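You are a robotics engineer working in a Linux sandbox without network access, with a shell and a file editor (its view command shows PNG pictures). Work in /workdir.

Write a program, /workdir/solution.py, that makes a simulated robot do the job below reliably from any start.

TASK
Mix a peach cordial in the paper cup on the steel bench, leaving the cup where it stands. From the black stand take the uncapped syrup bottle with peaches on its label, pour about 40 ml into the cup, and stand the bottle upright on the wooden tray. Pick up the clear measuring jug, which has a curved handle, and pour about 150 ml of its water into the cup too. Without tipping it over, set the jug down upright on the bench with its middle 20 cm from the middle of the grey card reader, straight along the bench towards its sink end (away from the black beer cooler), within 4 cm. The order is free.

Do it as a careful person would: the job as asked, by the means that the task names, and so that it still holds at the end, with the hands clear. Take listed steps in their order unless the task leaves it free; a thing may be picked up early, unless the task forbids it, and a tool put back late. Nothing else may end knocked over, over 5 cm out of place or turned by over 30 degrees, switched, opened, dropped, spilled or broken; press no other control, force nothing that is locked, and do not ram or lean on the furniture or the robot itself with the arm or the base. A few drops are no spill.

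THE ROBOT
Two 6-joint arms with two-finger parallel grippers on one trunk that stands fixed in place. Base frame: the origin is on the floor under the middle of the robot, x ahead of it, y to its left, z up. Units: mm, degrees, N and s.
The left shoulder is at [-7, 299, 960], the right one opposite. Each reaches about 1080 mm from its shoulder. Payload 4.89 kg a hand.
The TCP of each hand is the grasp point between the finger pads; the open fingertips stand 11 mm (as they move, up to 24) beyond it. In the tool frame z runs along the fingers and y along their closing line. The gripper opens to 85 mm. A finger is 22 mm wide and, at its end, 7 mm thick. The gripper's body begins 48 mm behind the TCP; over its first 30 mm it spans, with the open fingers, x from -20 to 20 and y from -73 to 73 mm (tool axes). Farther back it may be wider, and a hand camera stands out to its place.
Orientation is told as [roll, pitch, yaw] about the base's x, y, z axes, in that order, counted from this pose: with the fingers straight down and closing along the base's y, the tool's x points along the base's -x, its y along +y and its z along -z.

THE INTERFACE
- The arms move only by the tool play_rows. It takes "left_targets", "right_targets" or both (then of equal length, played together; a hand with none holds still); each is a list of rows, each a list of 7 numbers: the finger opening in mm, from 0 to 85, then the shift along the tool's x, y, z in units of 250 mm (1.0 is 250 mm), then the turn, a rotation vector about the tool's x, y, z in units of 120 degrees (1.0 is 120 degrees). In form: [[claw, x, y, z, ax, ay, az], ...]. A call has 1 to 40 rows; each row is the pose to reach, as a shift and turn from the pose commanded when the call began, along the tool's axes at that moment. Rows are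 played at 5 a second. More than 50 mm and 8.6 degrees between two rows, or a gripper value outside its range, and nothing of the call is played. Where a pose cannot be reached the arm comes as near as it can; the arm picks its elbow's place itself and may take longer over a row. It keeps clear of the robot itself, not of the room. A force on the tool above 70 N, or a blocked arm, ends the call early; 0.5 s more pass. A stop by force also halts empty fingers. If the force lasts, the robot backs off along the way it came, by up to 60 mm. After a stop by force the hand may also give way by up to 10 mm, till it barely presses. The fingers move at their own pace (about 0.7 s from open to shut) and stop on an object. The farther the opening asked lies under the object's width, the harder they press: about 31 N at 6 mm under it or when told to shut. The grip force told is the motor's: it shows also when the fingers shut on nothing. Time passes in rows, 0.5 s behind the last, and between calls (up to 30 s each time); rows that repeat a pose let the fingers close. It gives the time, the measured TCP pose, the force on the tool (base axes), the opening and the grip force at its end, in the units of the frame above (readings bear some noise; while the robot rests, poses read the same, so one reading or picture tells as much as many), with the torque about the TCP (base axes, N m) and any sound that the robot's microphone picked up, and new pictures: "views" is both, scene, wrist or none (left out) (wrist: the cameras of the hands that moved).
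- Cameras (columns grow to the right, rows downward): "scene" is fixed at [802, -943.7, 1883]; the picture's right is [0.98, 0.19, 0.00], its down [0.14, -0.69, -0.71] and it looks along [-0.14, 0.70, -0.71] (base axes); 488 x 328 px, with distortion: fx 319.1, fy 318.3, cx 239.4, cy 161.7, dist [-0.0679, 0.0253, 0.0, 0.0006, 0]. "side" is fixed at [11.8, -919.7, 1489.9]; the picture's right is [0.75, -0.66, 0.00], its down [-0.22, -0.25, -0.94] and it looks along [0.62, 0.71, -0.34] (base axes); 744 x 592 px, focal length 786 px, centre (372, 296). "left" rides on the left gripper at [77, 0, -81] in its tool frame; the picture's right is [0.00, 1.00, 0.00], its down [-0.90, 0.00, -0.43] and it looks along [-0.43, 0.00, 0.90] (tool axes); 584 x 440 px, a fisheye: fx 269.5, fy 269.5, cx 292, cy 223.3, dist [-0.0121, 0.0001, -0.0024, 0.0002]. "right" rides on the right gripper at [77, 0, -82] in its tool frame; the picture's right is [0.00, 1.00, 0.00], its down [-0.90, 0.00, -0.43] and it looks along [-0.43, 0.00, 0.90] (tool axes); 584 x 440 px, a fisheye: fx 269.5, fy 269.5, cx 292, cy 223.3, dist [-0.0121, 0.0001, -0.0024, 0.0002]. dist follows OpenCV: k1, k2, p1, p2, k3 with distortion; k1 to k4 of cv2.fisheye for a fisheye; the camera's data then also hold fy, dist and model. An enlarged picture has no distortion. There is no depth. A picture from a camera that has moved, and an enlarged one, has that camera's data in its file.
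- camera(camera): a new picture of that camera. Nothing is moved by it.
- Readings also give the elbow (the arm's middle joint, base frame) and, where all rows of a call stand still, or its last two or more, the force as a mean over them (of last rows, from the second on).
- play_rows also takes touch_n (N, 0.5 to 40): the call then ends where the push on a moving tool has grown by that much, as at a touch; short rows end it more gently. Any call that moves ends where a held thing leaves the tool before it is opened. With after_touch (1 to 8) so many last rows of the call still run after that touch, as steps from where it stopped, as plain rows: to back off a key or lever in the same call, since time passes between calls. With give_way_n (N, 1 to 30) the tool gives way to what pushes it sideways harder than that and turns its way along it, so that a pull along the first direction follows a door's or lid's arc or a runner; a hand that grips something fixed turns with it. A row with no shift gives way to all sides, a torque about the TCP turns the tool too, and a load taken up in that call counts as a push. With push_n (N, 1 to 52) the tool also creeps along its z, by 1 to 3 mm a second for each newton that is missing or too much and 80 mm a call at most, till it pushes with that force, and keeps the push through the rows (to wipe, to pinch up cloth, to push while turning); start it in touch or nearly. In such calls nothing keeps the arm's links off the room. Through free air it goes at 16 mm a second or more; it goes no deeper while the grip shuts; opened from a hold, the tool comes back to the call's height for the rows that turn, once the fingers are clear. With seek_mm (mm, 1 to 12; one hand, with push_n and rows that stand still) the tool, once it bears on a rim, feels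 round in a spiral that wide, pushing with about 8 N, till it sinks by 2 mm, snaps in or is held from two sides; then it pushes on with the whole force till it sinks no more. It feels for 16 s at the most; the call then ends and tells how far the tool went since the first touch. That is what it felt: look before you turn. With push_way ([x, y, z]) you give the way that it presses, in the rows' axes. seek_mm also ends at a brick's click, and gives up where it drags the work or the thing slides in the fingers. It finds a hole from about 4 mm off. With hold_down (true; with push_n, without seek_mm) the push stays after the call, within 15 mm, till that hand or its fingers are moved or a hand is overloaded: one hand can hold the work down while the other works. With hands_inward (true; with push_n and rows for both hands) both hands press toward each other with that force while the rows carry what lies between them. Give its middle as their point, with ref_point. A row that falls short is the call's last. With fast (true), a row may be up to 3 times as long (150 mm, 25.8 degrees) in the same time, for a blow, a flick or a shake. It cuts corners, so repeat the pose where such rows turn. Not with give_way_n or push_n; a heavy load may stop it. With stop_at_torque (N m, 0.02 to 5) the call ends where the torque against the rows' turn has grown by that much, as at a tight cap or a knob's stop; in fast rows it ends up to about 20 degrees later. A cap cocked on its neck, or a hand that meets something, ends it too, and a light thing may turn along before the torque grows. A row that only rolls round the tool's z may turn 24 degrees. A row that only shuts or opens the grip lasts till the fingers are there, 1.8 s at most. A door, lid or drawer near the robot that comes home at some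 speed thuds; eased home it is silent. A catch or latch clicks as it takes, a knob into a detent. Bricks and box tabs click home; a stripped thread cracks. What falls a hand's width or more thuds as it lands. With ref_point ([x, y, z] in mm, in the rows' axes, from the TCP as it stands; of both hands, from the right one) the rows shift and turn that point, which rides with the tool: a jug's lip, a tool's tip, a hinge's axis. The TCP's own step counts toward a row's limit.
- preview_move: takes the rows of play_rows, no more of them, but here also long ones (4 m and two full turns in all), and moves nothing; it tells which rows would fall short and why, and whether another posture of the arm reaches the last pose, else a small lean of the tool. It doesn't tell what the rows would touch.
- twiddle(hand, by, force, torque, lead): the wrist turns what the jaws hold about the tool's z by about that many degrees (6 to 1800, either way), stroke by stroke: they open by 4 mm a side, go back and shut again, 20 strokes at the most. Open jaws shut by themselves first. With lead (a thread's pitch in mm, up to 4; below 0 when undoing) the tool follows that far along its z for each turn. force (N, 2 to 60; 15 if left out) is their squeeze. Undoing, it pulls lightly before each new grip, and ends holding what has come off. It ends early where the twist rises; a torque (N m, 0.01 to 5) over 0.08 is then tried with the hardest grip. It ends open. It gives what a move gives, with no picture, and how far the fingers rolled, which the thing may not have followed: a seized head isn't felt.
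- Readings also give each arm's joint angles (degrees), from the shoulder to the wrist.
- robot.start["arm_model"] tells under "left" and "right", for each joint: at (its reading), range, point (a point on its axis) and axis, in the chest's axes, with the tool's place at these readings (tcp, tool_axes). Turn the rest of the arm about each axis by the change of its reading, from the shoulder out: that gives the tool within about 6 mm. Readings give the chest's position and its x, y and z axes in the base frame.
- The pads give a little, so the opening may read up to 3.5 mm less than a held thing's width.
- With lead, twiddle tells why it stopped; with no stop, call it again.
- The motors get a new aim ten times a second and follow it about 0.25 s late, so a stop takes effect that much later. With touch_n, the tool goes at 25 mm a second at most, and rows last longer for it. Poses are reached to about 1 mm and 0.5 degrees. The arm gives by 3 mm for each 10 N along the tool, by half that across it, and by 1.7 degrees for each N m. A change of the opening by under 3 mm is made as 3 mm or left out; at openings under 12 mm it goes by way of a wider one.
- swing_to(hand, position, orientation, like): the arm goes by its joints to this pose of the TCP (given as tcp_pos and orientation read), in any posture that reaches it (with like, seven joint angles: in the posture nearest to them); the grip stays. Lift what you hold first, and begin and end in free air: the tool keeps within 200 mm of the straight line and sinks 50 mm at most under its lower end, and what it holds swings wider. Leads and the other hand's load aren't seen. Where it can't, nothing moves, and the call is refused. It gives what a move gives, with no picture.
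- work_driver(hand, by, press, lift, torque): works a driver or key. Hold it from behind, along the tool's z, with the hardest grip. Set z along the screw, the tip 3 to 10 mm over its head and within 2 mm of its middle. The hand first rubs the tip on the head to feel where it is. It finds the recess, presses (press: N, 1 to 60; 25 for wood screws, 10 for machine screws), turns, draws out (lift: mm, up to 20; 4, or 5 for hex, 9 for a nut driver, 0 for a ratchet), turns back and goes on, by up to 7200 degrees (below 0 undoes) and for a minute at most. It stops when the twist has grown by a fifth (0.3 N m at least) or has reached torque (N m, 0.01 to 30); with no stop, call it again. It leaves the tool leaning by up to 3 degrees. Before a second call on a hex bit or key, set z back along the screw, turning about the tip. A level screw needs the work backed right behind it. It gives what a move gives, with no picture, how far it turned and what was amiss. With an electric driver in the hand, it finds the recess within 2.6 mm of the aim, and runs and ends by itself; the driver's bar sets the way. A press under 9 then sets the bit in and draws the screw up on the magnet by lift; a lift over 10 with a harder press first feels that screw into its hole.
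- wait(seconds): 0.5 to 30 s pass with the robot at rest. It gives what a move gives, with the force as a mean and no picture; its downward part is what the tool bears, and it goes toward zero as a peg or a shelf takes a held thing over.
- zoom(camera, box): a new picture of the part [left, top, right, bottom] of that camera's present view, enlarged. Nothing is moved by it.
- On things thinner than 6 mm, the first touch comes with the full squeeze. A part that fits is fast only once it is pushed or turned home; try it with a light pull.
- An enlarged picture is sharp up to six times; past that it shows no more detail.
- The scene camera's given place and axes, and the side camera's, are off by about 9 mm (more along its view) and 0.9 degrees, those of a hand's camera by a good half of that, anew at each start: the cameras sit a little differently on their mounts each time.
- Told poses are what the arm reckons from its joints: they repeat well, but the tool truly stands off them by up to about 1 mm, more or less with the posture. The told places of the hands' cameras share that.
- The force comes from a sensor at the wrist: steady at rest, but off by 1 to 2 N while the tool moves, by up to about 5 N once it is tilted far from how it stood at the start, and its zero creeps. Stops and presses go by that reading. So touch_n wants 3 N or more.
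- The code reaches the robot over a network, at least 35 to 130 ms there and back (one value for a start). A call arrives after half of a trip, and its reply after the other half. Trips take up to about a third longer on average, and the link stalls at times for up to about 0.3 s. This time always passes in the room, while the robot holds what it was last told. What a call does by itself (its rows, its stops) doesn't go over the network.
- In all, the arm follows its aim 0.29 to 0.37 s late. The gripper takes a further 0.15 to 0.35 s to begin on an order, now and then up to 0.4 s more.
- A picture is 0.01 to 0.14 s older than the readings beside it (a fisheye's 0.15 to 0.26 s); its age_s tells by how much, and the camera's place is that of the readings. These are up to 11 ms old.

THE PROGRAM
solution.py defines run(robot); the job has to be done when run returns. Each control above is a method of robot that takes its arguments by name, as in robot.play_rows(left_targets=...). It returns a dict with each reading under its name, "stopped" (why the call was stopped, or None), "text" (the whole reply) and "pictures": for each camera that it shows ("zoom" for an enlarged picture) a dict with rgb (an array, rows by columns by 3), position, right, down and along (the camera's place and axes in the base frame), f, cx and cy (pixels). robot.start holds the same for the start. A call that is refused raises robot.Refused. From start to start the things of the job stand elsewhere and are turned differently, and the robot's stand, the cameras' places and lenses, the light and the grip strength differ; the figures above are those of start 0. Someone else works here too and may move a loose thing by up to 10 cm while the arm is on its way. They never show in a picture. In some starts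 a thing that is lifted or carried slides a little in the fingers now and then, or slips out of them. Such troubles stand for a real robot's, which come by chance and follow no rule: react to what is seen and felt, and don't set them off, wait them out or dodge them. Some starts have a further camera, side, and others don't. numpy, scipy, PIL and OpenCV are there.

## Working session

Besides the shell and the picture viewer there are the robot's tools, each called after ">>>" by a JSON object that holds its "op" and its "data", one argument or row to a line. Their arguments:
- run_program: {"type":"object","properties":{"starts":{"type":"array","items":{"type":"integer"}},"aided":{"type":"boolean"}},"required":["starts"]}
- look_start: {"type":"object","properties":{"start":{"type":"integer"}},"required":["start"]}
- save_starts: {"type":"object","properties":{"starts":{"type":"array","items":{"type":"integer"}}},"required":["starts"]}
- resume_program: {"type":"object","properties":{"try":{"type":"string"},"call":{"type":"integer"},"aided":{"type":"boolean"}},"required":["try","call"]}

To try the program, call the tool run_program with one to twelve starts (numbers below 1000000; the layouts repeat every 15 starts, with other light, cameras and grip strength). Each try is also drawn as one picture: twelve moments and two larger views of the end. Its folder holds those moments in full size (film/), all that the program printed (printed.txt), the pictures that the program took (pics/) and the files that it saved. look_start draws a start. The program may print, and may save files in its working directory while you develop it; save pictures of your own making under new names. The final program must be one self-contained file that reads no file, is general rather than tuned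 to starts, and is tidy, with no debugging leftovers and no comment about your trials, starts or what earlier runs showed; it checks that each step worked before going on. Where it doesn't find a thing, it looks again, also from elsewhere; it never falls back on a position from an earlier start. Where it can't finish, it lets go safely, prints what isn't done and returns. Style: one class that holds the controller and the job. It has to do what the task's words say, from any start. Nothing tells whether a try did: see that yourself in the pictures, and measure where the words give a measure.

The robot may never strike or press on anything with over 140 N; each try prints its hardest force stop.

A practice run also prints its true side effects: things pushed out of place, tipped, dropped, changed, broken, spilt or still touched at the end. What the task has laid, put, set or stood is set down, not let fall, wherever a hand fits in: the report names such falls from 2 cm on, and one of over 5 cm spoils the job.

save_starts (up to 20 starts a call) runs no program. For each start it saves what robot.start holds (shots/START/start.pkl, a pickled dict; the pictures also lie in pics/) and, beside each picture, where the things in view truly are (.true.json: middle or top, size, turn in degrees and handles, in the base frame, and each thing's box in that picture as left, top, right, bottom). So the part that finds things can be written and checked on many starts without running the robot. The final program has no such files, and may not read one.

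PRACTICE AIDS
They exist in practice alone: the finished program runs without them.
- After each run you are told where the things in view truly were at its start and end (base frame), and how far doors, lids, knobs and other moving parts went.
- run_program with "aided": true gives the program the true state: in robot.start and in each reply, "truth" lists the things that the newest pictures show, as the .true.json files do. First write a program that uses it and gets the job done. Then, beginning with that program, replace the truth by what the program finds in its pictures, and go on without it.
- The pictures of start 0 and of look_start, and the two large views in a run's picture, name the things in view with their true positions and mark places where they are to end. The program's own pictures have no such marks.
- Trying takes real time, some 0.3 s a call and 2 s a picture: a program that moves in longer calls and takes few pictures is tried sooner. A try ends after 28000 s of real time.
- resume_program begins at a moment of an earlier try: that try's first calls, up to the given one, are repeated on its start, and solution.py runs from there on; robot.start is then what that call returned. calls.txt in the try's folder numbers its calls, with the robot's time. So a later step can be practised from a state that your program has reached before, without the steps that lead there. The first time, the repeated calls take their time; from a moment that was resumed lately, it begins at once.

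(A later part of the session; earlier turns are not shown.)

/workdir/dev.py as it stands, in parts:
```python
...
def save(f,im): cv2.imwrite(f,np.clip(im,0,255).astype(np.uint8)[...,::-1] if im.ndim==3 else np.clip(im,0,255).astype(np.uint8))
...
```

```bash
cd /workdir && cat src/b_find.py; cat src/x_move.py; cat runs/035_start33/log.txt | sed -n 1,135p
```

```text
# ---- Finding things. Each finder gives a pose and a score from 0 to 1 for how well the pictures bear it out.

def find_bench(views):
    """The room's frame, from the bench's front edge and the edge at its cooler end."""
    step = 3.0
    grid = level_grid((0, 1400, -900, 750), BENCH_TOP, step)
    light = mosaic(views, [view.light for view in views], grid).astype(np.float32)
    rises = [np.tanh((moved(light, way) - moved(light, -way)) / 0.12) for way in (np.array([1, 0]), np.array([0, -1]))]
    best = (None, -1.0)
    for yaw in np.arange(-12, 12.1, 0.5):
        matrix = cv2.getRotationMatrix2D((300, 140), -yaw, 1)
        front, end = (cv2.warpAffine(np.nan_to_num(rise), matrix, rise.shape[::-1]) for rise in rises)
        front = cv2.blur(front, (270, 1), anchor=(269, 0), borderType=cv2.BORDER_CONSTANT)
        end = cv2.blur(end, (1, 200), anchor=(0, 0), borderType=cv2.BORDER_CONSTANT)
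        scores = (front + end) / 2
        scores[:78] = scores[230:] = scores[:, :270] = 0
        row, column = peak(scores)
        if scores[row, column] > best[1]:
            at = cv2.invertAffineTransform(matrix) @ [column, row, 1]
            corner = grid[0, 0] * [1, 1, 0] + step * np.array([at[1], at[0], 0])
            best = (corner, turn(UP, yaw)), scores[row, column]
    return best


def dark_line(inside, on, outside):
    return np.minimum(inside, outside) - on


def bright_rim(inside, on, outside):
    return np.abs(inside - outside)


def find_ring(views, box, z, radius):
    """The middle of the circle on the level z along which the views best show a dark line."""
    step, pad = 2.0, math.ceil(radius / 2) + 3
    grid = level_grid(np.array(box) + np.array([-1, 1, -1, 1]) * pad * step, z, step)
    rows, columns = np.array(grid.shape[:2]) - 2 * pad
    total, count = np.zeros((rows, columns)), np.zeros((rows, columns))
    for view in views:
        blur = max(0.5, 0.8 * view.focal[0] / (view.pose[0][2] - z))
        light = sample(view, cv2.GaussianBlur(view.light, (0, 0), blur), grid)
        for angle in range(0, 360, 10):
            cells = [np.rint(pad + (radius + out) / step * heading(angle)[:2]).astype(int) for out in (-4, 0, 4)]
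            votes = np.tanh(dark_line(*(light[i:i + rows, j:j + columns] for i, j in cells)) / 0.12)
            total += np.nan_to_num(np.maximum(votes, -0.2))
            count += np.isfinite(votes)
    scores = total / np.maximum(count, 30 if len(views) < 3 else 90)
    row, column = peak(scores)
    return grid[row + pad, column + pad]


def fit_outline(views, pose, outline, spread, contrast, reaches):
    """Moves the pose, about as far as spread allows, till its outline (points, outward ways) lies on the pictures'."""
    points, ways = outline
    free = np.flatnonzero(spread)
    change = np.zeros(6)

    def residuals(values):
        change[free] = values
        place, axes = nudged(pose, change)
        misses = [rowdot(pixels(view, place + points[keep] @ axes.T) - found, normals)
                  for view, keep, found, normals in sightings]
        return np.r_[softened(np.concatenate(misses) / max(reach / 3, 0.5)), values / np.array(spread)[free]]

    for reach in reaches:
        place, axes = nudged(pose, change)
        sightings = [trace(view, place + points @ axes.T, ways @ axes.T, axes[:, 2], contrast, reach) for view in views]
        if sum(keep.sum() for _, keep, _, _ in sightings) < 10:
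            return pose, 0.0
        fit = least_squares(residuals, change[free], x_scale=np.array(spread)[free])
        residuals(fit.x)
    return nudged(pose, change), np.sum(np.abs(fit.fun[:-len(free)]) < 1.1) / len(points) / len(views)


def trace(view, points, ways, up, contrast, reach):
    """Where the view shows a line or edge near the points: which of them, the pixels (in mm) and the normals."""
    at = pixels(view, points)
    along = unit(pixels(view, points + 0.1 * np.cross(up, ways)) - at)
    normals = along[:, ::-1] * [1, -1]
    per_mm = view.focal[0] / np.linalg.norm(points - view.pose[0], axis=1, keepdims=True)
    offsets = np.arange(-reach, reach + 0.01, 0.1)
    light = np.where(view.clear, cv2.GaussianBlur(view.light, (0, 0), 0.8), np.nan).astype(np.float32)
    width = np.maximum(1.0, 2.0 / per_mm) * (2.2 if contrast is dark_line else 0.6)
    across = [at[:, None] + ((offsets + side * width) * per_mm)[..., None] * normals[:, None] for side in (-1, 0, 1)]
    strips = [cv2.remap(light, np.float32(strip), None, cv2.INTER_LINEAR, borderValue=math.nan) for strip in across]
    strength = np.nan_to_num(contrast(*strips))
    keep = strength.max(axis=1) > 0.04
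    found = at + offsets[strength.argmax(axis=1), None] * per_mm * normals
    return view, keep, found[keep], (normals / per_mm)[keep]


def grain_of(view):
    """The way that edges run at each pixel, as a vector at twice their angle, the longer the clearer they are."""
    light = cv2.GaussianBlur(view.light, (0, 0), 0.9)
    slope = (cv2.Sobel(light, -1, 1, 0) + 1j * cv2.Sobel(light, -1, 0, 1)) / 8
    grain = slope ** 2 / (np.abs(slope) ** 2 + 0.012 ** 2)
    return cv2.GaussianBlur(np.dstack([grain.real, grain.imag]), (0, 0), 1.3)


def runs_along(view, grain, curves):
    """For each point of each curve, from 1 where the view's edges run along the curve to -1 where they cross it."""
    along = unit(np.gradient(pixels(view, curves), axis=1)) @ [1, 1j]
    return -(sample(view, grain, curves) @ [1, -1j] * along ** 2).real


def jug_rim():
    """Points along the jug's rim and spout, and the outward way at each."""
    angles = np.r_[np.arange(-40, 40, 2.5), np.arange(40, 320, 4)]
    radii = JUG_RIM + 12 * np.exp(-(angles / 17) ** 2)
    points = np.array([-radius * heading(angle) + (JUG_HEIGHT - 1) * UP for angle, radius in zip(angles, radii)])
    return points, unit(np.cross(np.roll(points, -1, 0) - np.roll(points, 1, 0), UP))


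def fit_cup(view, pose, reaches):
    """Moves the cup's pose to where the view shows the far side and the flanks of its rim."""
    middle = pose[0] + (CUP_HEIGHT - CUP_ROLL) * UP
    ways = np.array([heading(bearing(middle - view.pose[0]) + angle) for angle in range(-117, 118, 3)])
    sights = unit(middle + CUP_RADIUS * ways - view.pose[0])
    outward = unit(np.cross(sights, np.cross(ways, UP)))
    outward *= np.sign(rowdot(outward, ways))[:, None]
    points = (CUP_RADIUS - CUP_ROLL) * ways + CUP_ROLL * outward + (CUP_HEIGHT - CUP_ROLL) * UP
    return fit_outline([view], standing(pose[0]), (points, ways), [5, 5, 0, 0, 0, 0], bright_rim, reaches)


def cup_scores(view, places):
    """How much it looks as if a white cup with two brown bands stood at each of the places."""
    front = unit((view.pose[0] - places) * [1, 1, 0])
    aside = np.cross(UP, front)

    def brown(z, angles=(-55, -30, 0, 30, 55)):
        ways = np.array([heading(angle) for angle in angles]) * (30 + 13 * z / CUP_HEIGHT)
        points = places[:, None] + ways[:, :1] * front[:, None] + ways[:, 1:2] * aside[:, None] + z * UP
        return sample(view, view.tint.sum(axis=2), points)

    white = np.maximum(np.maximum(brown(57), brown(102)), -0.1)
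    bands = np.tanh((np.minimum(np.minimum(brown(34), brown(81)), 0.6) - white) / 0.25).mean(axis=1)
    return bands - np.tanh(np.maximum(brown(104, (120, 180, 240)), 0) / 0.6).mean(axis=1) / 2


def find_cup(views, box):
    """Of the few places where the views best show the cup's bands, the one where they also show its rim."""
    def banded(places):
        scores = np.array([in_parts(lambda part: cup_scores(view, part), places) for view in views])
        return mean_of_seen(np.maximum(scores, 0), least=min(2, len(views)))

    places = level_grid(box, BENCH_TOP, 5.0).reshape(-1, 3)
    scores, found = banded(places), [(None, 0.0)]
    while len(found) < 5 and scores.max() > 0.12:
        nearby = level_grid(box_around(places[scores.argmax()], 8), BENCH_TOP, 1.5).reshape(-1, 3)
        bands = banded(nearby)
        place = nearby[bands.argmax()]
        pose, score = max((fit_cup(view, standing(place), (7, 4, 2)) for view in views), key=lambda fit: fit[1])
        found.append((pose, score * min(0.4 + 1.5 * bands.max(), 1)))
        scores[np.linalg.norm(places - place, axis=1) < CUP_RADIUS] = 0
    return max(found, key=lambda fit: fit[1])


def cup_bore(z):
    return CUP_FLOOR_BORE + (CUP_TOP_BORE - CUP_FLOOR_BORE) * (z - CUP_FLOOR) / (CUP_HEIGHT - CUP_FLOOR)


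def cup_volume(level):
    a, b = cup_bore(CUP_FLOOR) - 0.4, cup_bore(level) - 0.4
    return math.pi / 3000 * (level - CUP_FLOOR) * (a * a + a * b + b * b)


def far_wall(view, cup):
    """The light on the cup's far inner wall, by direction and by height; NaN where the near rim hides it."""
    ways = np.array([heading(bearing(cup[0] - view.pose[0]) + angle) for angle in range(-60, 61, 2)])
    points = ways[:, None] * cup_bore(WALL_HEIGHTS)[:, None] + WALL_HEIGHTS[:, None] * UP
    eye = view.pose[0] - cup[0]
    at_rim = points + (eye - points) * (CUP_HEIGHT - points[..., 2:]) / (eye[2] - points[..., 2:])
    values = sample(view, cv2.GaussianBlur(view.light, (0, 0), 1.0), cup[0] + points)
    values[(np.hypot(at_rim[..., 0], at_rim[..., 1]) > CUP_TOP_BORE - 3) & (rowdot(at_rim, ways[30]) < 0)] = np.nan
    return values


def floor_light(wall):
    """How light the cup's floor is against the upper part of its wall."""
    return mean_of_seen(wall[:, WALL_HEIGHTS < 2], None) - mean_of_seen(wall[:, WALL_HEIGHTS > 45], None)


def cup_level(wall, before, edge):
    """The height, not far from the one before, at which the drink meets the wall, and how clear that edge is."""
    rise = (np.roll(wall, -5, axis=1) - np.roll(wall, 5, axis=1))[:, 5:-5]
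    heights = WALL_HEIGHTS[5:-5]
    shown = ndimage.gaussian_filter1d(mean_of_seen(np.tanh(rise / edge), least=15), 3)
    shown *= (heights > before - 5) & (heights < before + 25)
    near = np.abs(heights - heights[shown.argmax()]) < 3
    edges = np.nan_to_num(rise[:, near])
    edges = edges[edges.max(axis=1) > 0.5 * np.percentile(edges.max(axis=1), 75)]
    if not len(edges):
        return CUP_FLOOR, 0.0
    levels = np.sort(heights[near][edges.argmax(axis=1)])
    return levels[len(levels) // 4:len(levels) - len(levels) // 4].mean(), shown.max()


def fit_jug(views, pose):
    return fit_outline(views, pose, jug_rim(), [5, 5, 0, 0, 0, 4], dark_line, (5, 3, 2))


def find_jug(views, box):
    """The jug, by its rim; its turn by the spout, the gap that this leaves in the circle, and the handle's edges."""
    ways = np.array([heading(angle) for angle in range(0, 360, 4)])
    circle = JUG_RIM * ways + (JUG_HEIGHT - 1) * UP
    middle = standing(find_ring(views, box, BENCH_TOP + JUG_HEIGHT - 1, JUG_RIM))
    place = fit_outline(views, middle, (circle, ways), [5, 5, 0, 0, 0, 0], dark_line, (3, 2))[0][0]
    rim = jug_rim()[0]
    marks = [(1.0, rim[np.hypot(rim[:, 0], rim[:, 1]) > JUG_RIM + 3]), (-0.5, circle[42:49])]
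    marks += [(0.5, np.array([(x, y, JUG_HEIGHT - 9) for x in range(63, 88, 2)])) for y in (-10.5, 10.5)]
    yaws, grains = np.arange(0, 360, 2), [grain_of(view) for view in views]
    shown = np.zeros(len(yaws))
    for weight, curve in marks:
        curves = place + np.array([curve @ turn(UP, yaw).T for yaw in yaws])
        votes = [runs_along(view, grain, curves) for view, grain in zip(views, grains)]
        shown += weight * ndimage.uniform_filter1d(mean_of_seen(np.hstack(votes), 1, len(curve)), 3, mode="wrap")
    pose, score = fit_jug(views, standing(place, yaws[shown.argmax()]))
    return pose, score * (1.0 if shown.max() > 0.45 else 0.4)


def find_reader(views, box):
    """The card reader, by its red and green keys amid colourless ones, and its dark display."""
    step = 2.0
    grid = level_grid(np.array(box) + [-130, 130, -130, 130], BENCH_TOP + 26, step)
    tint = cv2.GaussianBlur(mosaic(views, [view.tint[..., 0] for view in views], grid).astype(np.float32), (3, 3), 2)
    red, green = np.tanh(tint / 0.5), np.tanh(-tint / 0.2)
    light = mosaic(views, [view.light for view in views], grid + 14 * UP).astype(np.float32)
    frame = [((x, side * 27), (x, side * 36)) for x in (-14, 3, 19) for side in (-1, 1)]
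    frame += [((19, y), (30, y)) for y in (-20, 0, 20)]
    around = [(-74, -32), (-74, 0), (-74, 32), (-56, -16), (-56, 0), (-56, 16), (-40, -16), (-40, 16)]
    best = (standing(grid[0, 0]), 0.0)
    for yaw in range(0, 360, 2):
        def at(image, x, y):
            return moved(image, turn(UP, yaw) @ [x, y, 0] / step)
        keys = np.nan_to_num([at(red, -74, 16), at(green, -74, -16)])
        if keys.min(axis=0).max() > 0.2:
            display = np.mean([np.tanh((at(light, *outer) - at(light, *inner)) / 0.6) for inner, outer in frame], 0)
            colour = np.maximum(np.ptp([at(tint, *mark) for mark in around], axis=0) - 0.1, 0)
            scores = np.nan_to_num(keys.sum(axis=0) + display - 4 * colour) / 3 * (keys.min(axis=0) > 0.2)
            best = max(best, (standing(grid[peak(scores)], yaw), scores.max()), key=lambda found: found[1])
    (x, y, _), _ = best[0]
    return best[0], best[1] * (box[0] < x < box[1] and box[2] < y < box[3])


def find_tray(views, box):
    """The tray, as the box whose outline covers the wood colour in all views."""
    wood = [np.float32((view.tint[..., 0] > 0.1) & (view.tint[..., 1] > 0.3)) for view in views]
    grid = level_grid(np.array(box) + [-200, 200, -200, 200], BENCH_TOP + 30, 4.0)
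    found = np.uint8(mean_of_seen(np.array([sample(view, image, grid) for view, image in zip(views, wood)])) > 0.65)
    found = cv2.morphologyEx(found, cv2.MORPH_CLOSE, np.ones((5, 5)))
    found = cv2.morphologyEx(found, cv2.MORPH_OPEN, np.ones((15, 15)))
    _, labels, stats, _ = cv2.connectedComponentsWithStats(found)
    if len(stats) < 2:
        return None, 0.0
    middle = grid[labels == 1 + stats[1:, cv2.CC_STAT_AREA].argmax()].mean(axis=0)
    x, y = TRAY_HALF
    corners = np.array([(a * x, b * y, z) for a in np.linspace(-1, 1, 5) for b in (-1, 1) for z in (0, 50)]
                       + [(a * x, b * y / 2, 75) for a in (-1, 1) for b in (-1, 1)])
    weights = [np.where(view.clear, 2 * image - 1, 0) for view, image in zip(views, wood)]

    def cover(values):
        place, axes = standing(values[:2], values[2])
        total = area = 0
        for view, weight in zip(views, weights):
            hull = cv2.convexHull(np.int32(np.clip(pixels(view, place + corners @ axes.T), -3e3, 3e3) * 8))
            inside = cv2.fillConvexPoly(np.zeros_like(view.clear), hull, 1, shift=3) * view.clear
            total, area = total + weight[inside > 0].sum(), area + np.count_nonzero(inside)
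        return total, total / max(area, 1)

    start = np.array(max(([*middle[:2], yaw] for yaw in range(0, 180, 15)), key=lambda values: cover(values)[0]))
    fit = minimize(lambda values: -cover(values)[0], start, method="Nelder-Mead",
                   options={"initial_simplex": start + np.vstack([np.zeros(3), np.diag([-30, 30, 8])]),
                            "xatol": 1, "fatol": 1e9})
    return standing(fit.x[:2], fit.x[2]), cover(fit.x)[1]


def find_peaches(views, box):
    """The bottle whose label has a spot with the colour of peaches."""
    grid = level_grid(box, BENCH_TOP + 68, 3.0)
    colours = np.array([sample(view, view.tint, grid) for view in views]) @ [1, 1j]
    peachy = np.minimum((np.abs(colours) - 0.22) / 0.15, 2 - np.abs(np.angle(colours, deg=True) - 28) / 8)
    scores = cv2.GaussianBlur(mean_of_seen(np.clip(peachy, 0, 1), least=min(2, len(views))), (0, 0), 3)
    spot = grid[peak(scores)]
    away = unit((spot - np.mean([view.pose[0] for view in views], axis=0)) * [1, 1, 0])
    return standing(spot + BOTTLE_RADIUS * away), scores.max()


def neck_scores(view, places, axis):
    """How much it looks as if a bottle along the axis had its neck's gold stripe around each of the places."""
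    front = view.pose[0] - places
    front = unit(front - np.outer(front @ axis, axis))
    aside = np.cross(axis, front)
    gold = np.maximum(np.minimum(view.tint[..., 0] * 2, view.tint[..., 1]), 0.05)

    def read(image, marks):
        marks = np.array([(NECK_RADIUS * math.sqrt(max(1 - (y / NECK_RADIUS) ** 2, 0)), y, z) for y, z in marks])
        return sample(view, image, places[:, None] + marks[:, :1] * front[:, None] + marks[:, 1:2] * aside[:, None]
                      + marks[:, 2:] * axis)

    across = (-12.5, -10, -5, 0, 5, 10, 12.5)
    stripe, over, band = ([(y, z) for y in across] for z in (0, 4.5, -6.5))
    beside = read(gold, [(-16.5, 0), (16.5, 0)])
    coloured = np.tanh((read(gold, stripe) - (read(gold, over) + read(gold, band)) / 2) / 0.22).mean(axis=1)
    lighter = np.tanh((read(view.light, stripe) - read(view.light, band)) / 0.5).mean(axis=1)
    ends = np.tanh((read(gold, stripe)[:, [0, -1]] - beside) / 0.3).mean(axis=1)
    return np.nan_to_num(0.5 * coloured + 0.3 * lighter + 0.2 * ends)


def find_bottle(view, feet, axes):
    """Of the places for a bottle's foot, the one for which the view shows its neck; the middle ones are likelier."""
    middle = feet.mean(axis=0)
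    farthest = rowdot(feet - middle, feet - middle).max()
    for _ in range(2):
        scores = in_parts(lambda part: neck_scores(view, part, axes[:, 2]), feet + STRIPE_HEIGHT * axes[:, 2])
        best = np.argmax(scores - 0.15 * rowdot(feet - middle, feet - middle) / farthest)
        foot = feet[best]
        feet = level_grid(box_around(foot, 5), foot[2], 0.4).reshape(-1, 3)
    return (foot, axes), scores[best]


def outline_scores(view, places, axes):
    """How well the view's edges run along the outline of a bottle at each of the poses, and not just outside it."""
    grain, z = grain_of(view), np.arange(110.0, 272, 3)
    radii = np.interp(z, *BOTTLE_PROFILE)
    eye = ((view.pose[0] - places)[:, None] @ axes).transpose(2, 0, 1)
    aside = np.arccos(np.clip((radii - np.gradient(radii, z) * (z - eye[2])) / np.hypot(*eye[:2]), -1, 1))
    votes = []
    for way in np.arctan2(eye[1], eye[0]) + [aside, -aside]:
        on, outside = (places[:, None] + np.stack([r * np.cos(way), r * np.sin(way), z + 0 * way], -1)
                       @ axes.transpose(0, 2, 1) for r in (radii - 0.5, radii + 1.8))
        votes.append(runs_along(view, grain, on) - 0.7 * runs_along(view, grain, outside))
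    return mean_of_seen(np.hstack(votes), 1, 25)


def rim_scores(view, places, axes):
    """How well the view shows the rim of a jug at each of the poses."""
    points, ways = jug_rim()
    light = cv2.GaussianBlur(view.light, (0, 0), 1.2)
    strips = (places[:, None] + (points + out * ways)[::2] @ axes.transpose(0, 2, 1) for out in (-2.5, 0, 2.5))
    votes = np.tanh(dark_line(*(sample(view, light, strip) for strip in strips)) / 0.15)
    return mean_of_seen(np.maximum(votes, -0.2), 1, 12)


_R={}
def _shift(s,name,when):
    rng=_R.setdefault('r',np.random.default_rng(int(abs(s.robot.start['left_tcp_pos'][1])*10+s.robot.start['pictures']['left']['f']*100)))
    place,axes=s.things[name]
    for _ in range(300):
        by=heading(rng.uniform(0,360))*rng.uniform(60,100); P=(place+by,turn(UP,rng.uniform(-20,20))@axes if name!='bottle' else axes)
        r=s.in_room(P[0]); sp=LOAD_SPHERES.get(name,np.array([[0,0,40,60.]]))
        if 70<r[0]<620 and r[1]<-60 and s.room_gaps(P[0]+sp[:,:3]@P[1].T,sp[:,3],touching=(name,)).min()>15:
            s.things[name]=P; _say(s,"FAKE",when,name,by[:2]); return
def _after_survey(s,r):
    for n in ('cup','jug','reader','tray'):
        if np.random.default_rng(int(s.state['clock']*1000)+len(n)).uniform()<0.5: _shift(s,n,'survey')
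_wrap('survey',_after_survey)
_DONE=set()
def _after_inspect(s,r,hand,name,wrist=None,near=None):
    if wrist is not None and hand=='right' and name not in _DONE:
        _DONE.add(name); _shift(s,name,'pick')
_wrap('inspect',_after_inspect)
[39] see jug 0.44 [ 567.2 -353.5] 87 err [ 0.  -0.8] -0 
[52] inspected right jug 13s change [ 0.2 -0.1]
[58] inspected left cup 3s change [-0.  -3.8]
[58] room [411. 291.   0.] 0.0 cpu 10
[58] FAKE survey cup [-67.3 -53.7]
[58] FAKE survey jug [14.9 58.6]
[58] FAKE survey reader [-16.3  76.2]
[65] inspected left bottle 7s change [-6.8  1.2]
[86] IN HAND bottle [-3.9 -0.7  0.6] tilt 0 told 0 z 29 w 31.2
[86] picked bottle left w 31.2 N 7.4
[92] IN HAND bottle [-4.3 -0.5 -4. ] tilt 0 told 0 z 30 w 30.4
[92] touch [0.7, 1.8, -9.0] z 30
[94] SLID bottle [-4.5  0. ]
[95] IN HAND bottle [-4.2 -0.9  1.1] tilt 0 told 0 z 30 w 30.4
[108] carried 9.7/-0 9.2/4 9.1/4 9.0/4
[115] release left [726.4 212.1 899.6] 30.4
[139] inspected right bottle 15s change [-3.6 -2.8]
[139] FAKE pick bottle [ 68.2 -12.3]
[142] see bottle 0.12 [782.9 195.2] 0 err [ 60.9 -14.8] REJECTED
add syrup: the bottle isn't where it was
[146] see bottle 0.17 [782.7 196.2] 0 err [ 60.7 -13.8] REJECTED
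[146] see bottle 0.40 [762.3 181.4] 0 err [ 40.3 -28.6] REJECTED
[146] see bottle 0.46 [721.3 208.4] 0 err [-0.7 -1.6] 
[150] inspected right bottle 8s change [-70.2  11.8]
[174] picked bottle right w 75.6 N 6.6
[178] see cup 0.00  REJECTED
[178] see cup 0.00  REJECTED
[178] see cup 0.58 [555.9 245.8] 0 err [3.9 5.8] 
[178] see cup 0.70 [554.9 244.9] 0 err [2.9 4.9] 
[183] inspected left cup 9s change [67.1 53.3]
[190] inspected left cup 4s change [0.6 1.1]
[194] see reader 0.00 [679.7 -45.8] -2 REJECTED
[194] see reader 0.00 [677.7 -45.8] -2 REJECTED
[201] inspected left reader 11s change [ 22. -76.]
add syrup: the reader has been moved
[208] see cup 0.72 [555.3 243.6] 0 err [3.3 3.6] 
[208] inspected left cup 4s change [2.  2.9]
[217] see cup 0.73 [553.7 243.7] 0 err [1.7 3.7] 
[217] inspected left cup 6s change [-1.6  0. ]
[221] see reader 0.00 [673.7 -19.8] 20 REJECTED
[221] see reader 0.68 [672.7 -18.8] 22 REJECTED
[228] inspected left reader 11s change [-8. 26.]
add syrup: the reader has been moved
[235] inspected left cup 4s change [-2.4 -2.2]
[242] inspected left cup 5s change [1.9 0.3]
[248] see jug 0.05 [ 565.7 -309.7] 140 err [-1.6 43. ] 53 REJECTED
[248] see jug 0.05 [ 553.3 -304.7] 154 err [-13.9  48. ] 67 REJECTED
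[252] inspected left jug 10s change [-15.8 -56.3]
add syrup: the jug has been moved
[260] see cup 0.73 [554.8 243. ] 0 err [2.8 3. ] 
[260] inspected left cup 4s change [1.9 1.6]
[263] see reader 0.00 [681.7 -47.8] -2 REJECTED
[270] inspected left reader 10s change [  1. -21.]
[280] carried 6.7/-0 6.9/-0
[286] release right [726.7 165.5 899.9] 75.6
[296] inspected right bottle 4s change [ 0.4 -0.4]
[315] IN HAND bottle [  0.2  -0.7 -31.5] tilt 0 told 0 z 32 w 75.6
[317] SLID bottle [-31.5   0. ]
[318] IN HAND bottle [ 0.2 -0.6 -0. ] tilt 0 told 0 z 0 w 75.6
[323] release right [728.7 165.7 900. ] 75.6
add syrup: the bottle has slipped in the right hand
[332] inspected right bottle 4s change [-0.8 -1.6]
[352] picked bottle right w 73.6 N 6.9
[358] see cup 0.71 [553.7 244.4] 0 err [1.7 4.4] 
[358] inspected left cup 5s change [0.8 3. ]
[365] see cup 0.77 [553.9 243.6] 0 err [1.9 3.6] 
[365] inspected left cup 5s change [ 0.2 -0.8]
[369] see reader 0.00 [681.7 -45.8] 0 REJECTED
[374] inspected left reader 9s change [  1. -21.]
[385] carried 6.7/-0 6.9/-0
[393] way 150 -90
 80.9:0(36) 88.9:0(38) 89.6:0(37) 90.3:0(37) 91.0:0(36) 91.7:0(36) 92.4:0(36) 93.1:0(36) 93.8:0(37) 94.5:0(37) 95.2:0(35) 95.9:0(36) 96.6:0(36) 97.3:0(31) 98.0:8(87) 98.4:21(94) 98.2:28(96)
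 89.0:40(94)
[445] inspected left cup 7s change [1.9 1.5]
[454] inspected left jug 9s change [-0.4 -0.2]
[460] see reader 0.00 [681.7 -47.8] -2 REJECTED
[464] inspected left reader 10s change [  7. -27.]
stand bottle on tray: the reader has been moved
[482] inspected left cup 7s change [0.6 2. ]
[489] inspected left jug 7s change [-0.2 -0.1]
[493] IN HAND bottle [ 1.6 -0.1 -5.3] tilt 0 told 0 z 29 w 73.2
[494] inspected left reader 5s change [ 1. -1.]
[499] inspected left tray 5s change [ 1. -1.]
[505] SLID bottle [-6.  0.]
[506] IN HAND bottle [ 2.5 -0.2  0.5] tilt 0 told 0 z 30 w 73.2
[535] IN HAND bottle [ 1.2  0.3 -4.3] tilt 1 told 0 z 85 w 73.2
[552] SLID bottle [-13.5   0. ]
[553] IN HAND bottle [ 1.8 -0.1 -0.1] tilt 1 told 0 z 85 w 73.2
[566] carried 6.2/6 6.2/6 6.2/6 6.1/6 5.9/6 6.1/6 6.3/14 6.5/14 6.0/14
[575] release right [ 989.3 -404.8  909.7] 73.2
[584] inspected right tray 3s change [-4.  -1.4]
[587] inspected right bottle 3s change [ 1.6 -0.8]
[594] inspected right jug 7s change [-1.1 -2.3]
[594] FAKE pick jug [11.8 60.4]
[597] see jug 0.00 [ 577.2 -293.2] 83 err [10.  59.5] -4 REJECTED
add water: the jug isn't where it was
[611] see jug 0.02 [ 577.9 -297.3] -100 err [10.7 55.4] 173 REJECTED
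[611] see jug 0.14 [ 568.1 -338.1] 131 err [ 0.8 14.5] 44 REJECTED
[614] inspected right jug 17s change [-11.4 -59.9]
[626] see jug 0.53 [ 565.8 -353.1] 88 err [-1.5 -0.4] 1 
[640] IN HAND jug [ 1.8 -1.3 -3.3] tilt 3 told 0 z 29 w 10.0
[642] picked jug right w 10.0 N 4.3
[645] inspected left cup 4s change [2.1 1.9]
[652] see cup 0.70 [555.  243.4] 0 err [3.  3.4] 
[652] inspected left cup 4s change [0.7 1.8]
[656] inspected left reader 4s change [1. 1.]
[696] IN HAND jug [ 1.9 -3.3 -7.7] tilt 3 told 0 z 30 w 10.0
[702] SLID jug [-6.  0.]
[703] IN HAND jug [ 1.6 -2.6 -1.5] tilt 3 told 0 z 29 w 10.0
[703] carried 4.6/-0 4.3/-0 4.5/-0 4.2/-0 4.4/-0 4.0/-0 4.0/6
[708] way 350 180
 48.7:40(99) 56.7:39(99) 57.7:39(99) 58.7:35(99) 59.7:-(46)
 51.7:49(99) 59.7:53(97) 60.7:59(93) 61.7:68(91) 62.7:84(92) 63.7:100(91) 64.5:114(94) 65.1:127(90) 65.6:139(93) 65.9:148(98) 66.1:155(98) 66.4:160(96) 66.7:164(99) 67.0:169(97) 67.3:172(98) 67.6:177(99) 67.9:180(99) 68.2:185(98)
 59.0:186(95)
[765] see cup 0.81 [550.6 244.2] 0 err [-1.4  4.2] 
[765] inspected left cup 5s change [-1.4  3.6]
[769] see reader 0.70 [682.7 -50.8] -2 REJECTED
[769] see reader 0.69 [682.7 -50.8] -2 REJECTED
[769] see reader 0.57 [681.7 -49.8] -2 
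[776] inspected left reader 11s change [0. 6.]
[782] SLID jug [-2.  0.]
[783] IN HAND jug [ 0.9 -3.2 -5.5] tilt 3 told 0 z 30 w 9.6
[789] SLID jug [-5.  0.]
[811] SLID jug [-9.  0.]
[826] carried 2.4/2 2.4/5 2.4/5 2.4/5 2.4/9 2.4/9 2.9/9
[834] IN HAND jug [ 1.3 -3.5 -1.1] tilt 2 told 1 z 4 w 9.6
[835] release right [ 684.7 -259.   904.6] 9.6
[838] MOVED jug [ 687.3 -255.7  975. ] -> [ 687.3 -256.7  972. ] yaw 111.0 111.0 tilt 0 tcp dist [730, 98]
[844] inspected right reader 3s change [-1. -3.]
[848] inspected right jug 4s change [1.6 1.3]
Done: 40 ml of syrup and 146 ml of water.
[861] end cpu 78
```

```bash
cd /workdir && ls runs/035_start33/pics | head -150 | tr '\n' ' '; grep -nE "zoom|camera" runs/035_start33/calls.txt | sed -n 1,70p; cat src/z_debug.py | sed -n 1,73p
```

```text
000_left.json 000_left.png 000_right.json 000_right.png 000_scene.json 000_scene.png 000_side.json 000_side.png 006_left.json 006_left.png 009_left.json 009_left.png 013_left.json 013_left.png 017_left.json 017_left.png 022_right.json 022_right.png 025_right.json 025_right.png 029_right.json 029_right.png 032_right.json 032_right.png 038_zoom.json 038_zoom.png 043_zoom.json 043_zoom.png 047_zoom.json 047_zoom.png 050_zoom.json 050_zoom.png 054_zoom.json 054_zoom.png 059_left.json 059_left.png 063_left.json 063_left.png 065_left.json 065_left.png 069_left.json 069_left.png 074_left.json 074_left.png 078_left.json 078_left.png 093_zoom.json 093_zoom.png 096_zoom.json 096_zoom.png 100_zoom.json 100_zoom.png 101_zoom.json 101_zoom.png 102_right.json 102_right.png 103_zoom.json 103_zoom.png 106_zoom.json 106_zoom.png 110_zoom.json 110_zoom.png 113_zoom.json 113_zoom.png 118_right.json 118_right.png 121_right.json 121_right.png 125_zoom.json 125_zoom.png 126_zoom.json 126_zoom.png 127_left.json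 127_left.png 128_zoom.json 128_zoom.png 131_zoom.json 131_zoom.png 136_zoom.json 136_zoom.png 139_zoom.json 139_zoom.png 140_zoom.json 140_zoom.png 141_left.json 141_left.png 142_zoom.json 142_zoom.png 146_zoom.json 146_zoom.png 148_right.json 148_right.png 151_zoom.json 151_zoom.png 156_zoom.json 156_zoom.png 159_zoom.json 159_zoom.png 160_zoom.json 160_zoom.png 161_zoom.json 161_zoom.png 165_zoom.json 165_zoom.png 167_right.json 167_right.png 171_zoom.json 171_zoom.png 175_zoom.json 175_zoom.png 179_zoom.json 179_zoom.png 180_zoom.json 180_zoom.png 181_left.json 181_left.png 182_zoom.json 182_zoom.png 185_zoom.json 185_zoom.png 189_zoom.json 189_zoom.png 193_zoom.json 193_zoom.png 194_zoom.json 194_zoom.png 195_zoom.json 195_zoom.png 198_zoom.json 198_zoom.png 201_right.json 201_right.png 205_right.json 205_right.png 214_zoom.json 214_zoom.png 217_zoom.json 217_zoom.png 220_zoom.json 220_zoom.png 225_right.json 225_right.png 228_right.json 228_right.png 238_zoom.json 238_zoom.png 241_zoom.json 241_zoom.png 244_zoom.json 244_zoom.png 5:5 7.1 s camera
8:8 10.9 s camera
11:11 16.1 s camera
14:14 20.1 s camera
18:18 25.3 s camera
21:21 28.8 s camera
24:24 33.8 s camera
27:27 37.2 s camera
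31:31 52.0 s zoom
35:35 58.1 s zoom
38:38 65.4 s zoom
41:41 68.7 s zoom
44:44 74.8 s zoom
48:48 82.8 s camera
51:51 86.3 s camera
53:53 89.0 s camera
56:56 93.8 s camera
60:60 102.1 s camera
63:63 107.8 s camera
74:74 139.1 s zoom
77:77 142.1 s zoom
80:80 146.4 s zoom
81:81 146.5 s zoom
82:82 146.7 s camera
83:83 147.1 s zoom
86:86 150.0 s zoom
89:89 156.5 s zoom
92:92 162.1 s zoom
96:96 170.2 s camera
99:99 173.7 s camera
102:102 178.2 s zoom
103:103 178.3 s zoom
104:104 178.5 s camera
105:105 178.7 s zoom
108:108 182.9 s zoom
112:112 189.8 s zoom
115:115 194.1 s zoom
116:116 194.6 s zoom
117:117 195.3 s camera
118:118 197.0 s zoom
121:121 200.9 s zoom
123:123 204.0 s camera
126:126 208.5 s zoom
130:130 217.0 s zoom
133:133 221.0 s zoom
134:134 221.4 s zoom
135:135 222.1 s zoom
138:138 227.9 s zoom
140:140 230.8 s camera
143:143 234.6 s zoom
147:147 241.7 s zoom
150:150 248.1 s zoom
151:151 248.3 s zoom
152:152 248.5 s camera
153:153 248.6 s zoom
156:156 251.6 s zoom
160:160 259.8 s zoom
163:163 263.4 s zoom
164:164 263.9 s zoom
165:165 264.7 s zoom
168:168 270.0 s zoom
171:171 275.0 s camera
174:174 279.7 s camera
182:182 296.2 s zoom
185:185 299.7 s zoom
188:188 305.2 s zoom
192:192 313.4 s camera
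195:195 316.9 s camera
204:204 332.3 s zoom
207:207 335.5 s zoom


import time as _time
np.set_printoptions(precision=1,suppress=True,linewidth=200,legacy='1.25')
_N={'peach syrup bottle':'bottle','paper cup':'cup','serving tray':'tray','measuring jug':'jug'}
_T={}
def _tp(t):
    p=np.array(t.get('centre') or t['top'],float)
    if t['name']=='measuring jug': p=p-14.7*heading(t['yaw'])
    return p
_F=open('log.txt','w',buffering=1); _print=print
def print(*a,**k): _print(*a,**k); _print(*a,file=_F,**k)
def _say(s,*a):
    loud=a[0] in('STOP','SOUND') or (a[0]=='MOVED' and np.linalg.norm(a[2]-a[4])>8) or (a[0]=='IN HAND' and abs(a[2][2])>16)
    _print(f"[{s.state['clock']:.0f}]",*a,file=_F)
    if loud: _print(f"[{s.state['clock']:.0f}]",*a)
def _wrap(name,after=None,before=None):
    f=getattr(Cordial,name)
    def g(s,*a,**k):
        if before: before(s,*a,**k)
        r=f(s,*a,**k)
        if after: after(s,r,*a,**k)
        return r
    g.__name__=name; setattr(Cordial,name,g)
def _note(s,r,reply):
    if reply.get('stopped') and 'as much as was asked' not in reply['stopped']: _say(s,'STOP',reply['stopped'][:150],[s.pose(h)[0] for h in OTHER],[s.width(h) for h in OTHER])
    if 'ound' in reply.get('text',''): _say(s,'SOUND',[l for l in reply['text'].split('\n') if 'sound' in l.lower()])
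    for t in reply.get('truth') or []:
        n=_N.get(t['name'])
        if not n: continue
        held=[h for h in s.held if s.held[h].thing==n]
        if held:
            P=s.load_pose(held[0]); c=compose(P,(np.array([0,0,158.]) if n=='bottle' else np.array([14.7,0,72.]),np.eye(3)))[0]
            d=(np.array(t['centre'])-c)@P[1]; k='slid'+n
            if np.linalg.norm(d-_T.get(k,np.zeros(3)))>4: _say(s,'IN HAND',n,d,'tilt',t['tilt'],'told',round(math.degrees(math.acos(min(1,P[1][2,2])))),'z',round(P[0][2]-900),'w',s.width(held[0])); _T[k]=d
        else:
            _T.pop('slid'+n,None)
            if n in _T and (np.linalg.norm(_tp(t)-_tp(_T[n]))>2.5 or abs(t.get('tilt',0)-_T[n].get('tilt',0))>2):
                _say(s,'MOVED',n,_tp(_T[n]),'->',_tp(t),'yaw',_T[n]['yaw'],t['yaw'],'tilt',t.get('tilt'),'tcp dist',[round(np.linalg.norm(s.pose(h)[0]-_tp(_T[n]))) for h in OTHER])
        _T[n]=t
_wrap('note',_note)
def _acc(s,r,name,pose,score,least):
    e=''
    if pose is not None:
        e=f"{pose[0][:2]} {bearing(pose[1][:,0]):.0f}"
        if name in _T: e+=f" err {(pose[0]-_tp(_T[name]))[:2]}"+(f" {wrap(bearing(pose[1][:,0])-_T[name]['yaw']):.0f}" if name in('jug','tray') else '')
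    if not r or score<0.6 or (name in _T and np.linalg.norm((pose[0]-_tp(_T[name]))[:2])>(8 if name=='tray' or s.state['clock']<45 else 3.5)): _say(s,'see',name,f'{score:.2f}',e,'' if r else 'REJECTED')
_wrap('accept',_acc)
_wrap('pick',lambda s,r,g:_say(s,'picked',g[0].thing,g[0].hand,'w',s.width(g[0].hand),'N',round(s.held[g[0].hand].weight,1)))
_wrap('release',None,lambda s,h:_say(s,'release',h,s.load_pose(h)[0] if h in s.held else '',s.width(h)))
_wrap('bring_to_cup',lambda s,r:_say(s,'way',s.pouring.way,s.pouring.spin))
_cl=cup_level; _L={}
def cup_level(*a):
    r=_cl(*a); _L['r']=r; return r
_wrap('read_cup',lambda s,r:_print(f" {_L['t']:.1f}:{'-' if r is None else round(r)}({_L['r'][1]*100:.0f})",end='',file=_F))
_wrap('tilt_to',None,lambda s,t:_L.update(t=t))
_W=[]
_wrap('check_load',lambda s,r,h,l=0:_W.append(f'{r:.1f}/{-s.held[h].slip[2]:.0f}'))
_wrap('track',lambda s,r,h:r and _say(s,'SLID',s.held[h].thing,s.held[h].slip[[2,4]]))
def _car(s,r,h,p): _say(s,'carried',*_W); _W.clear()
_wrap('carry',_car,lambda *a:_W.clear())
_wrap('play',lambda s,r,h,p,*a,**k:r and len(p)<=8 and h in s.held and k.get('touch_n') and _say(s,'touch',s.state[h+'_ft_force'],'z',round(s.load_pose(h)[0][2]-900)))
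_wrap('sip',lambda s,*a:_print(file=_F))
_wrap('stop_pouring',lambda s,*a:_print(file=_F))
_wrap('survey',lambda s,r:_say(s,'room',s.room[0],round(bearing(s.room[1][:,0]),1),'cpu',round(_time.process_time())))
_wrap('run',lambda s,r:_say(s,'end cpu',round(_time.process_time())))
_insp=Cordial.inspect
def _ins(s,h,n,*a):
    t=s.state['clock']; old=s.things[n][0]
    try: _insp(s,h,n,*a)
    except LookupError as e: _say(s,'UNSEEN',h,n,e); raise
    _say(s,'inspected',h,n,f"{s.state['clock']-t:.0f}s",'change',(s.things[n][0]-old)[:2])
Cordial.inspect=_ins
```

```bash
cd /workdir && python - <<'E'
from PIL import Image, ImageDraw
import json
fs=['139','140','142','146','159','160','161','165','179','180','182','185']
import os
ims=[]
for f in fs:
    p=f'runs/035_start33/pics/{f}_zoom.png'
    if os.path.exists(p):
        im=Image.open(p).convert('RGB'); s=im.size; im=im.resize((380,int(380*s[1]/s[0]))); d=ImageDraw.Draw(im); d.text((4,4),f+str(s),fill=(255,255,0)); ims.append(im)
W=Image.new('RGB',(380*4,390*3))
for i,im in enumerate(ims): W.paste(im,((i%4)*380,(i//4)*390))
W.save('/tmp/m.png')
E
cat runs/035_start33/pics/165_zoom.json; cat src/b_view.py; grep -n "SIGHTS" -A9 src/a_geom.py | head -30
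```

```text
{"position": [483.4, 127.3, 1260.1], "right": [-0.6055, 0.5418, -0.583], "down": [0.595, 0.7946, 0.1205], "along": [0.5285, -0.2739, -0.8036], "f": 768.5, "cx": 298.8, "cy": 391.6, "age_s": 0.224}

# ---- Pictures

def make_lens(picture):
    axes = np.column_stack([picture["right"], picture["down"], picture["along"]]).astype(float)
    return SimpleNamespace(pose=(np.array(picture["position"], float), axes),
                           focal=np.array([picture["f"], picture.get("fy", picture["f"])], float),
                           centre=np.array([picture["cx"], picture["cy"]], float) - 0.5,
                           size=np.array(picture["rgb"].shape[1::-1]),
                           fisheye=picture["dist"] if picture.get("model") == "fisheye" else None)


def make_view(hand, picture, centres, radii):
    """A picture of a hand's camera with its geometry, and a mask of where the given spheres leave it clear."""
    view = make_lens(picture)
    view.hand, view.rgb = hand, np.ascontiguousarray(picture["rgb"])
    columns, rows = view.size.tolist()
    rays = own_rays(view, np.stack(np.meshgrid(np.arange(0, columns, 4), np.arange(0, rows, 4)), -1) + 1.5)
    centres = (centres - view.pose[0]) @ view.pose[1]
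    hidden = (rays @ centres.T > np.sqrt(np.maximum(rowdot(centres, centres) - radii ** 2, 0))).any(axis=-1)
    hidden |= rays[..., 2] < math.cos(math.radians(60))
    view.clear = cv2.resize(np.uint8(~hidden), (columns, rows), interpolation=cv2.INTER_NEAREST)
    view.clear[[0, 1, -2, -1]] = view.clear[:, [0, 1, -2, -1]] = 0
    logs = np.log(np.float32(view.rgb) + 12)
    view.light = logs.mean(axis=2)
    view.tint = cv2.GaussianBlur(logs[..., :2] - logs[..., 1:], (0, 0), 0.7)
    return view


def nudged(pose, change):
    """The pose after a shift and a turn (a rotation vector) in its own axes."""
    return compose(pose, (change[:3], Rotation.from_rotvec(change[3:], degrees=True).as_matrix()))


def correct_view(view, error, cast):
    """Takes the error of the camera's mount and its colour cast out of a view."""
    view.pose = compose(nudged(view.mount, error), compose(invert(view.mount), view.pose))
    view.tint = view.tint - np.float32(cast)


def lens_bend(view, angle):
    return 1 + sum(k * angle ** (2 * i + 2) for i, k in enumerate(view.fisheye))


def own_rays(view, at):
    """The directions of pixels in the camera's own axes."""
    flat = (at - view.centre) / view.focal
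    if view.fisheye is None:
        return unit(np.concatenate([flat, np.ones_like(flat[..., :1])], -1))
    seen = angle = np.linalg.norm(flat, axis=-1, keepdims=True) + 1e-9
    for _ in range(5):
        angle = seen / lens_bend(view, angle)
    return np.concatenate([flat / seen * np.sin(angle), np.cos(angle)], -1)


def pixels(view, points):
    """Where points of the base frame show in a view."""
    own = (points - view.pose[0]) @ view.pose[1]
    if view.fisheye is None:
        return own[..., :2] / np.maximum(own[..., 2:], 1e-3) * view.focal + view.centre
    aside = np.linalg.norm(own[..., :2], axis=-1, keepdims=True) + 1e-9
    angle = np.minimum(np.arctan2(aside, own[..., 2:]), 1.5)
    return own[..., :2] / aside * angle * lens_bend(view, angle) * view.focal + view.centre


def zoom_box(lens, target, size):
    """The part of a fisheye's picture that shows size mm around the target, if enlarging it shows more."""
    half = max(lens.focal[0] * size / np.linalg.norm(target - lens.pose[0]) + 5, 37)
    if half > 150:
        return None
    middle = np.clip(pixels(lens, target), half, lens.size - half)
    rays = own_rays(lens, middle + half * np.array([(0, 0), (-1, -1), (-1, 1), (1, -1), (1, 1)]))
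    spread = np.ptp(rays[:, :2] / np.maximum(rays[:, 2:], 0.01), axis=0).max()
    return [int(edge) for edge in (*(middle - half), *(middle + half))] if spread * rays[0, 2] < 1.7 else None


def sample(view, image, points):
    """The image's values at a two-dimensional array of points; NaN where these are out of sight."""
    at = np.clip(pixels(view, points), -1e4, 1e4).astype(np.float32)
    values = cv2.remap(np.float32(image), at, None, cv2.INTER_LINEAR)
    values[cv2.remap(view.clear, at, None, cv2.INTER_NEAREST) == 0] = np.nan
    return values


def in_parts(rate, places, size=10000):
    """The rating of each of very many places."""
    return np.concatenate([rate(part) for part in np.array_split(places, 1 + len(places) // size)])


def level_grid(box, z, step):
    """Points on the level z within the box (x0, x1, y0, y1)."""
    x, y = np.meshgrid(np.arange(box[0], box[1], step), np.arange(box[2], box[3], step), indexing="ij")
    return np.stack([x, y, np.full(x.shape, z)], -1).astype(float)


def box_around(place, reach):
    return place[0] - reach, place[0] + reach, place[1] - reach, place[1] + reach


def mean_of_seen(values, axis=0, least=0.0):
    """The mean without the NaNs, pulled towards zero where fewer than least values are there."""
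    seen = np.isfinite(values).sum(axis=axis)
    return np.nansum(values, axis=axis) / np.maximum(seen, max(least, 1e-9))


def mosaic(views, images, grid):
    """What the views agree on at the points of the grid."""
    with warnings.catch_warnings():
        warnings.simplefilter("ignore")
        return np.nanmedian([sample(view, image, grid) for view, image in zip(views, images)], axis=0)


def moved(image, by):
    """The image as read that many cells further on."""
    matrix = np.float32([[1, 0, by[1]], [0, 1, by[0]]])
    return cv2.warpAffine(image, matrix, image.shape[1::-1], flags=cv2.INTER_LINEAR | cv2.WARP_INVERSE_MAP,
                          borderValue=math.nan)


def peak(scores):
    return np.unravel_index(np.argmax(np.nan_to_num(scores, nan=-1e9)), scores.shape)


def mount_errors(views):
    """How each hand's camera sits off its told pose, from marks that several views share."""
    sift = cv2.SIFT_create(1500, contrastThreshold=0.015)
    marks = []
    for view in views:
        points, looks = sift.detectAndCompute(cv2.cvtColor(view.rgb, cv2.COLOR_RGB2GRAY),
                                              cv2.erode(view.clear, np.ones((9, 9), np.uint8)))
        marks.append((own_rays(view, np.array([point.pt for point in points]) - 0.25), looks))
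    pairs = []
    for a, b in itertools.combinations(range(len(views)), 2):
        matches = cv2.BFMatcher().knnMatch(marks[a][1], marks[b][1], k=2)
        good = np.array([(m.queryIdx, m.trainIdx) for m, second in matches if m.distance < 0.75 * second.distance])
        if len(good) and np.linalg.norm(views[a].pose[0] - views[b].pose[0]) > 40:
            pairs.append((a, b, marks[a][0][good[:, 0]], marks[b][0][good[:, 1]]))

    def misses(errors):
        """For each pair of rays, the angles by which they miss each other and the bench top."""
        poses = [nudged(view.pose, errors[:6] if view.hand == "left" else errors[6:]) for view in views]
        angles, heights = [], []
        for a, b, from_a, from_b in pairs:
            p, q, between = from_a @ poses[a][1].T, from_b @ poses[b][1].T, poses[b][0] - poses[a][0]
            across = np.cross(p, q)
            angles.append(across @ between / np.sqrt(np.sum(np.cross(between, p) ** 2 + np.cross(between, q) ** 2, 1)))
            far = rowdot(np.cross(between, q), across) / rowdot(across, across)
            heights.append((poses[a][0][2] + far * p[:, 2] - BENCH_TOP) / np.abs(far) * np.linalg.norm(across, axis=1))
        return np.degrees(np.concatenate(angles)), np.degrees(np.concatenate(heights))

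    def residuals(errors):
        angles, heights = misses(errors)
        return np.r_[softened(np.r_[angles[near], heights[on_bench] / 1.5] / scale), errors / spread]

    errors, spread = np.zeros(12), np.tile([3.5, 3.5, 8.0, 0.35, 0.35, 0.35], 2)
    for scale in (0.8, 0.3, 0.15, 0.1):
        angles, heights = misses(errors)
        near = np.abs(angles) < 4 * scale
        on_bench = near & (np.abs(heights) < 2 * scale) & (scale < 0.2)
        errors = least_squares(residuals, errors, x_scale=spread, max_nfev=25).x
    return {"left": errors[:6], "right": errors[6:]}


def softened(residuals):
    """Residuals that give wild ones little say in a least squares fit."""
    return np.sign(residuals) * np.sqrt(np.log1p(residuals ** 2))
460:SIGHTS = {
461-    "cup": SimpleNamespace(height=65, size=85, slants=(33, 50), far=0.35, near=0.45, again=0.35),
462-    "jug": SimpleNamespace(height=140, size=100, slants=(12, 40), far=0.08, near=0.45, again=0.27),
463-    "bottle": SimpleNamespace(height=STRIPE_HEIGHT, size=35, slants=(48, 65), far=0.25, near=0.55, again=0.42),
464-    "reader": SimpleNamespace(height=30, size=115, slants=(8, 40), far=0.55, near=0.7),
465-    "tray": SimpleNamespace(height=30, size=330, slants=(10, 55), far=0.5, near=0.4),
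466-}
467-
468-# How to follow a thing in a grip: the slips that may stand for errors at first sight, those that may mend that sight,
469-# those that may come later, and the least score that counts. Then, for each part of a slip, the score that a change
```

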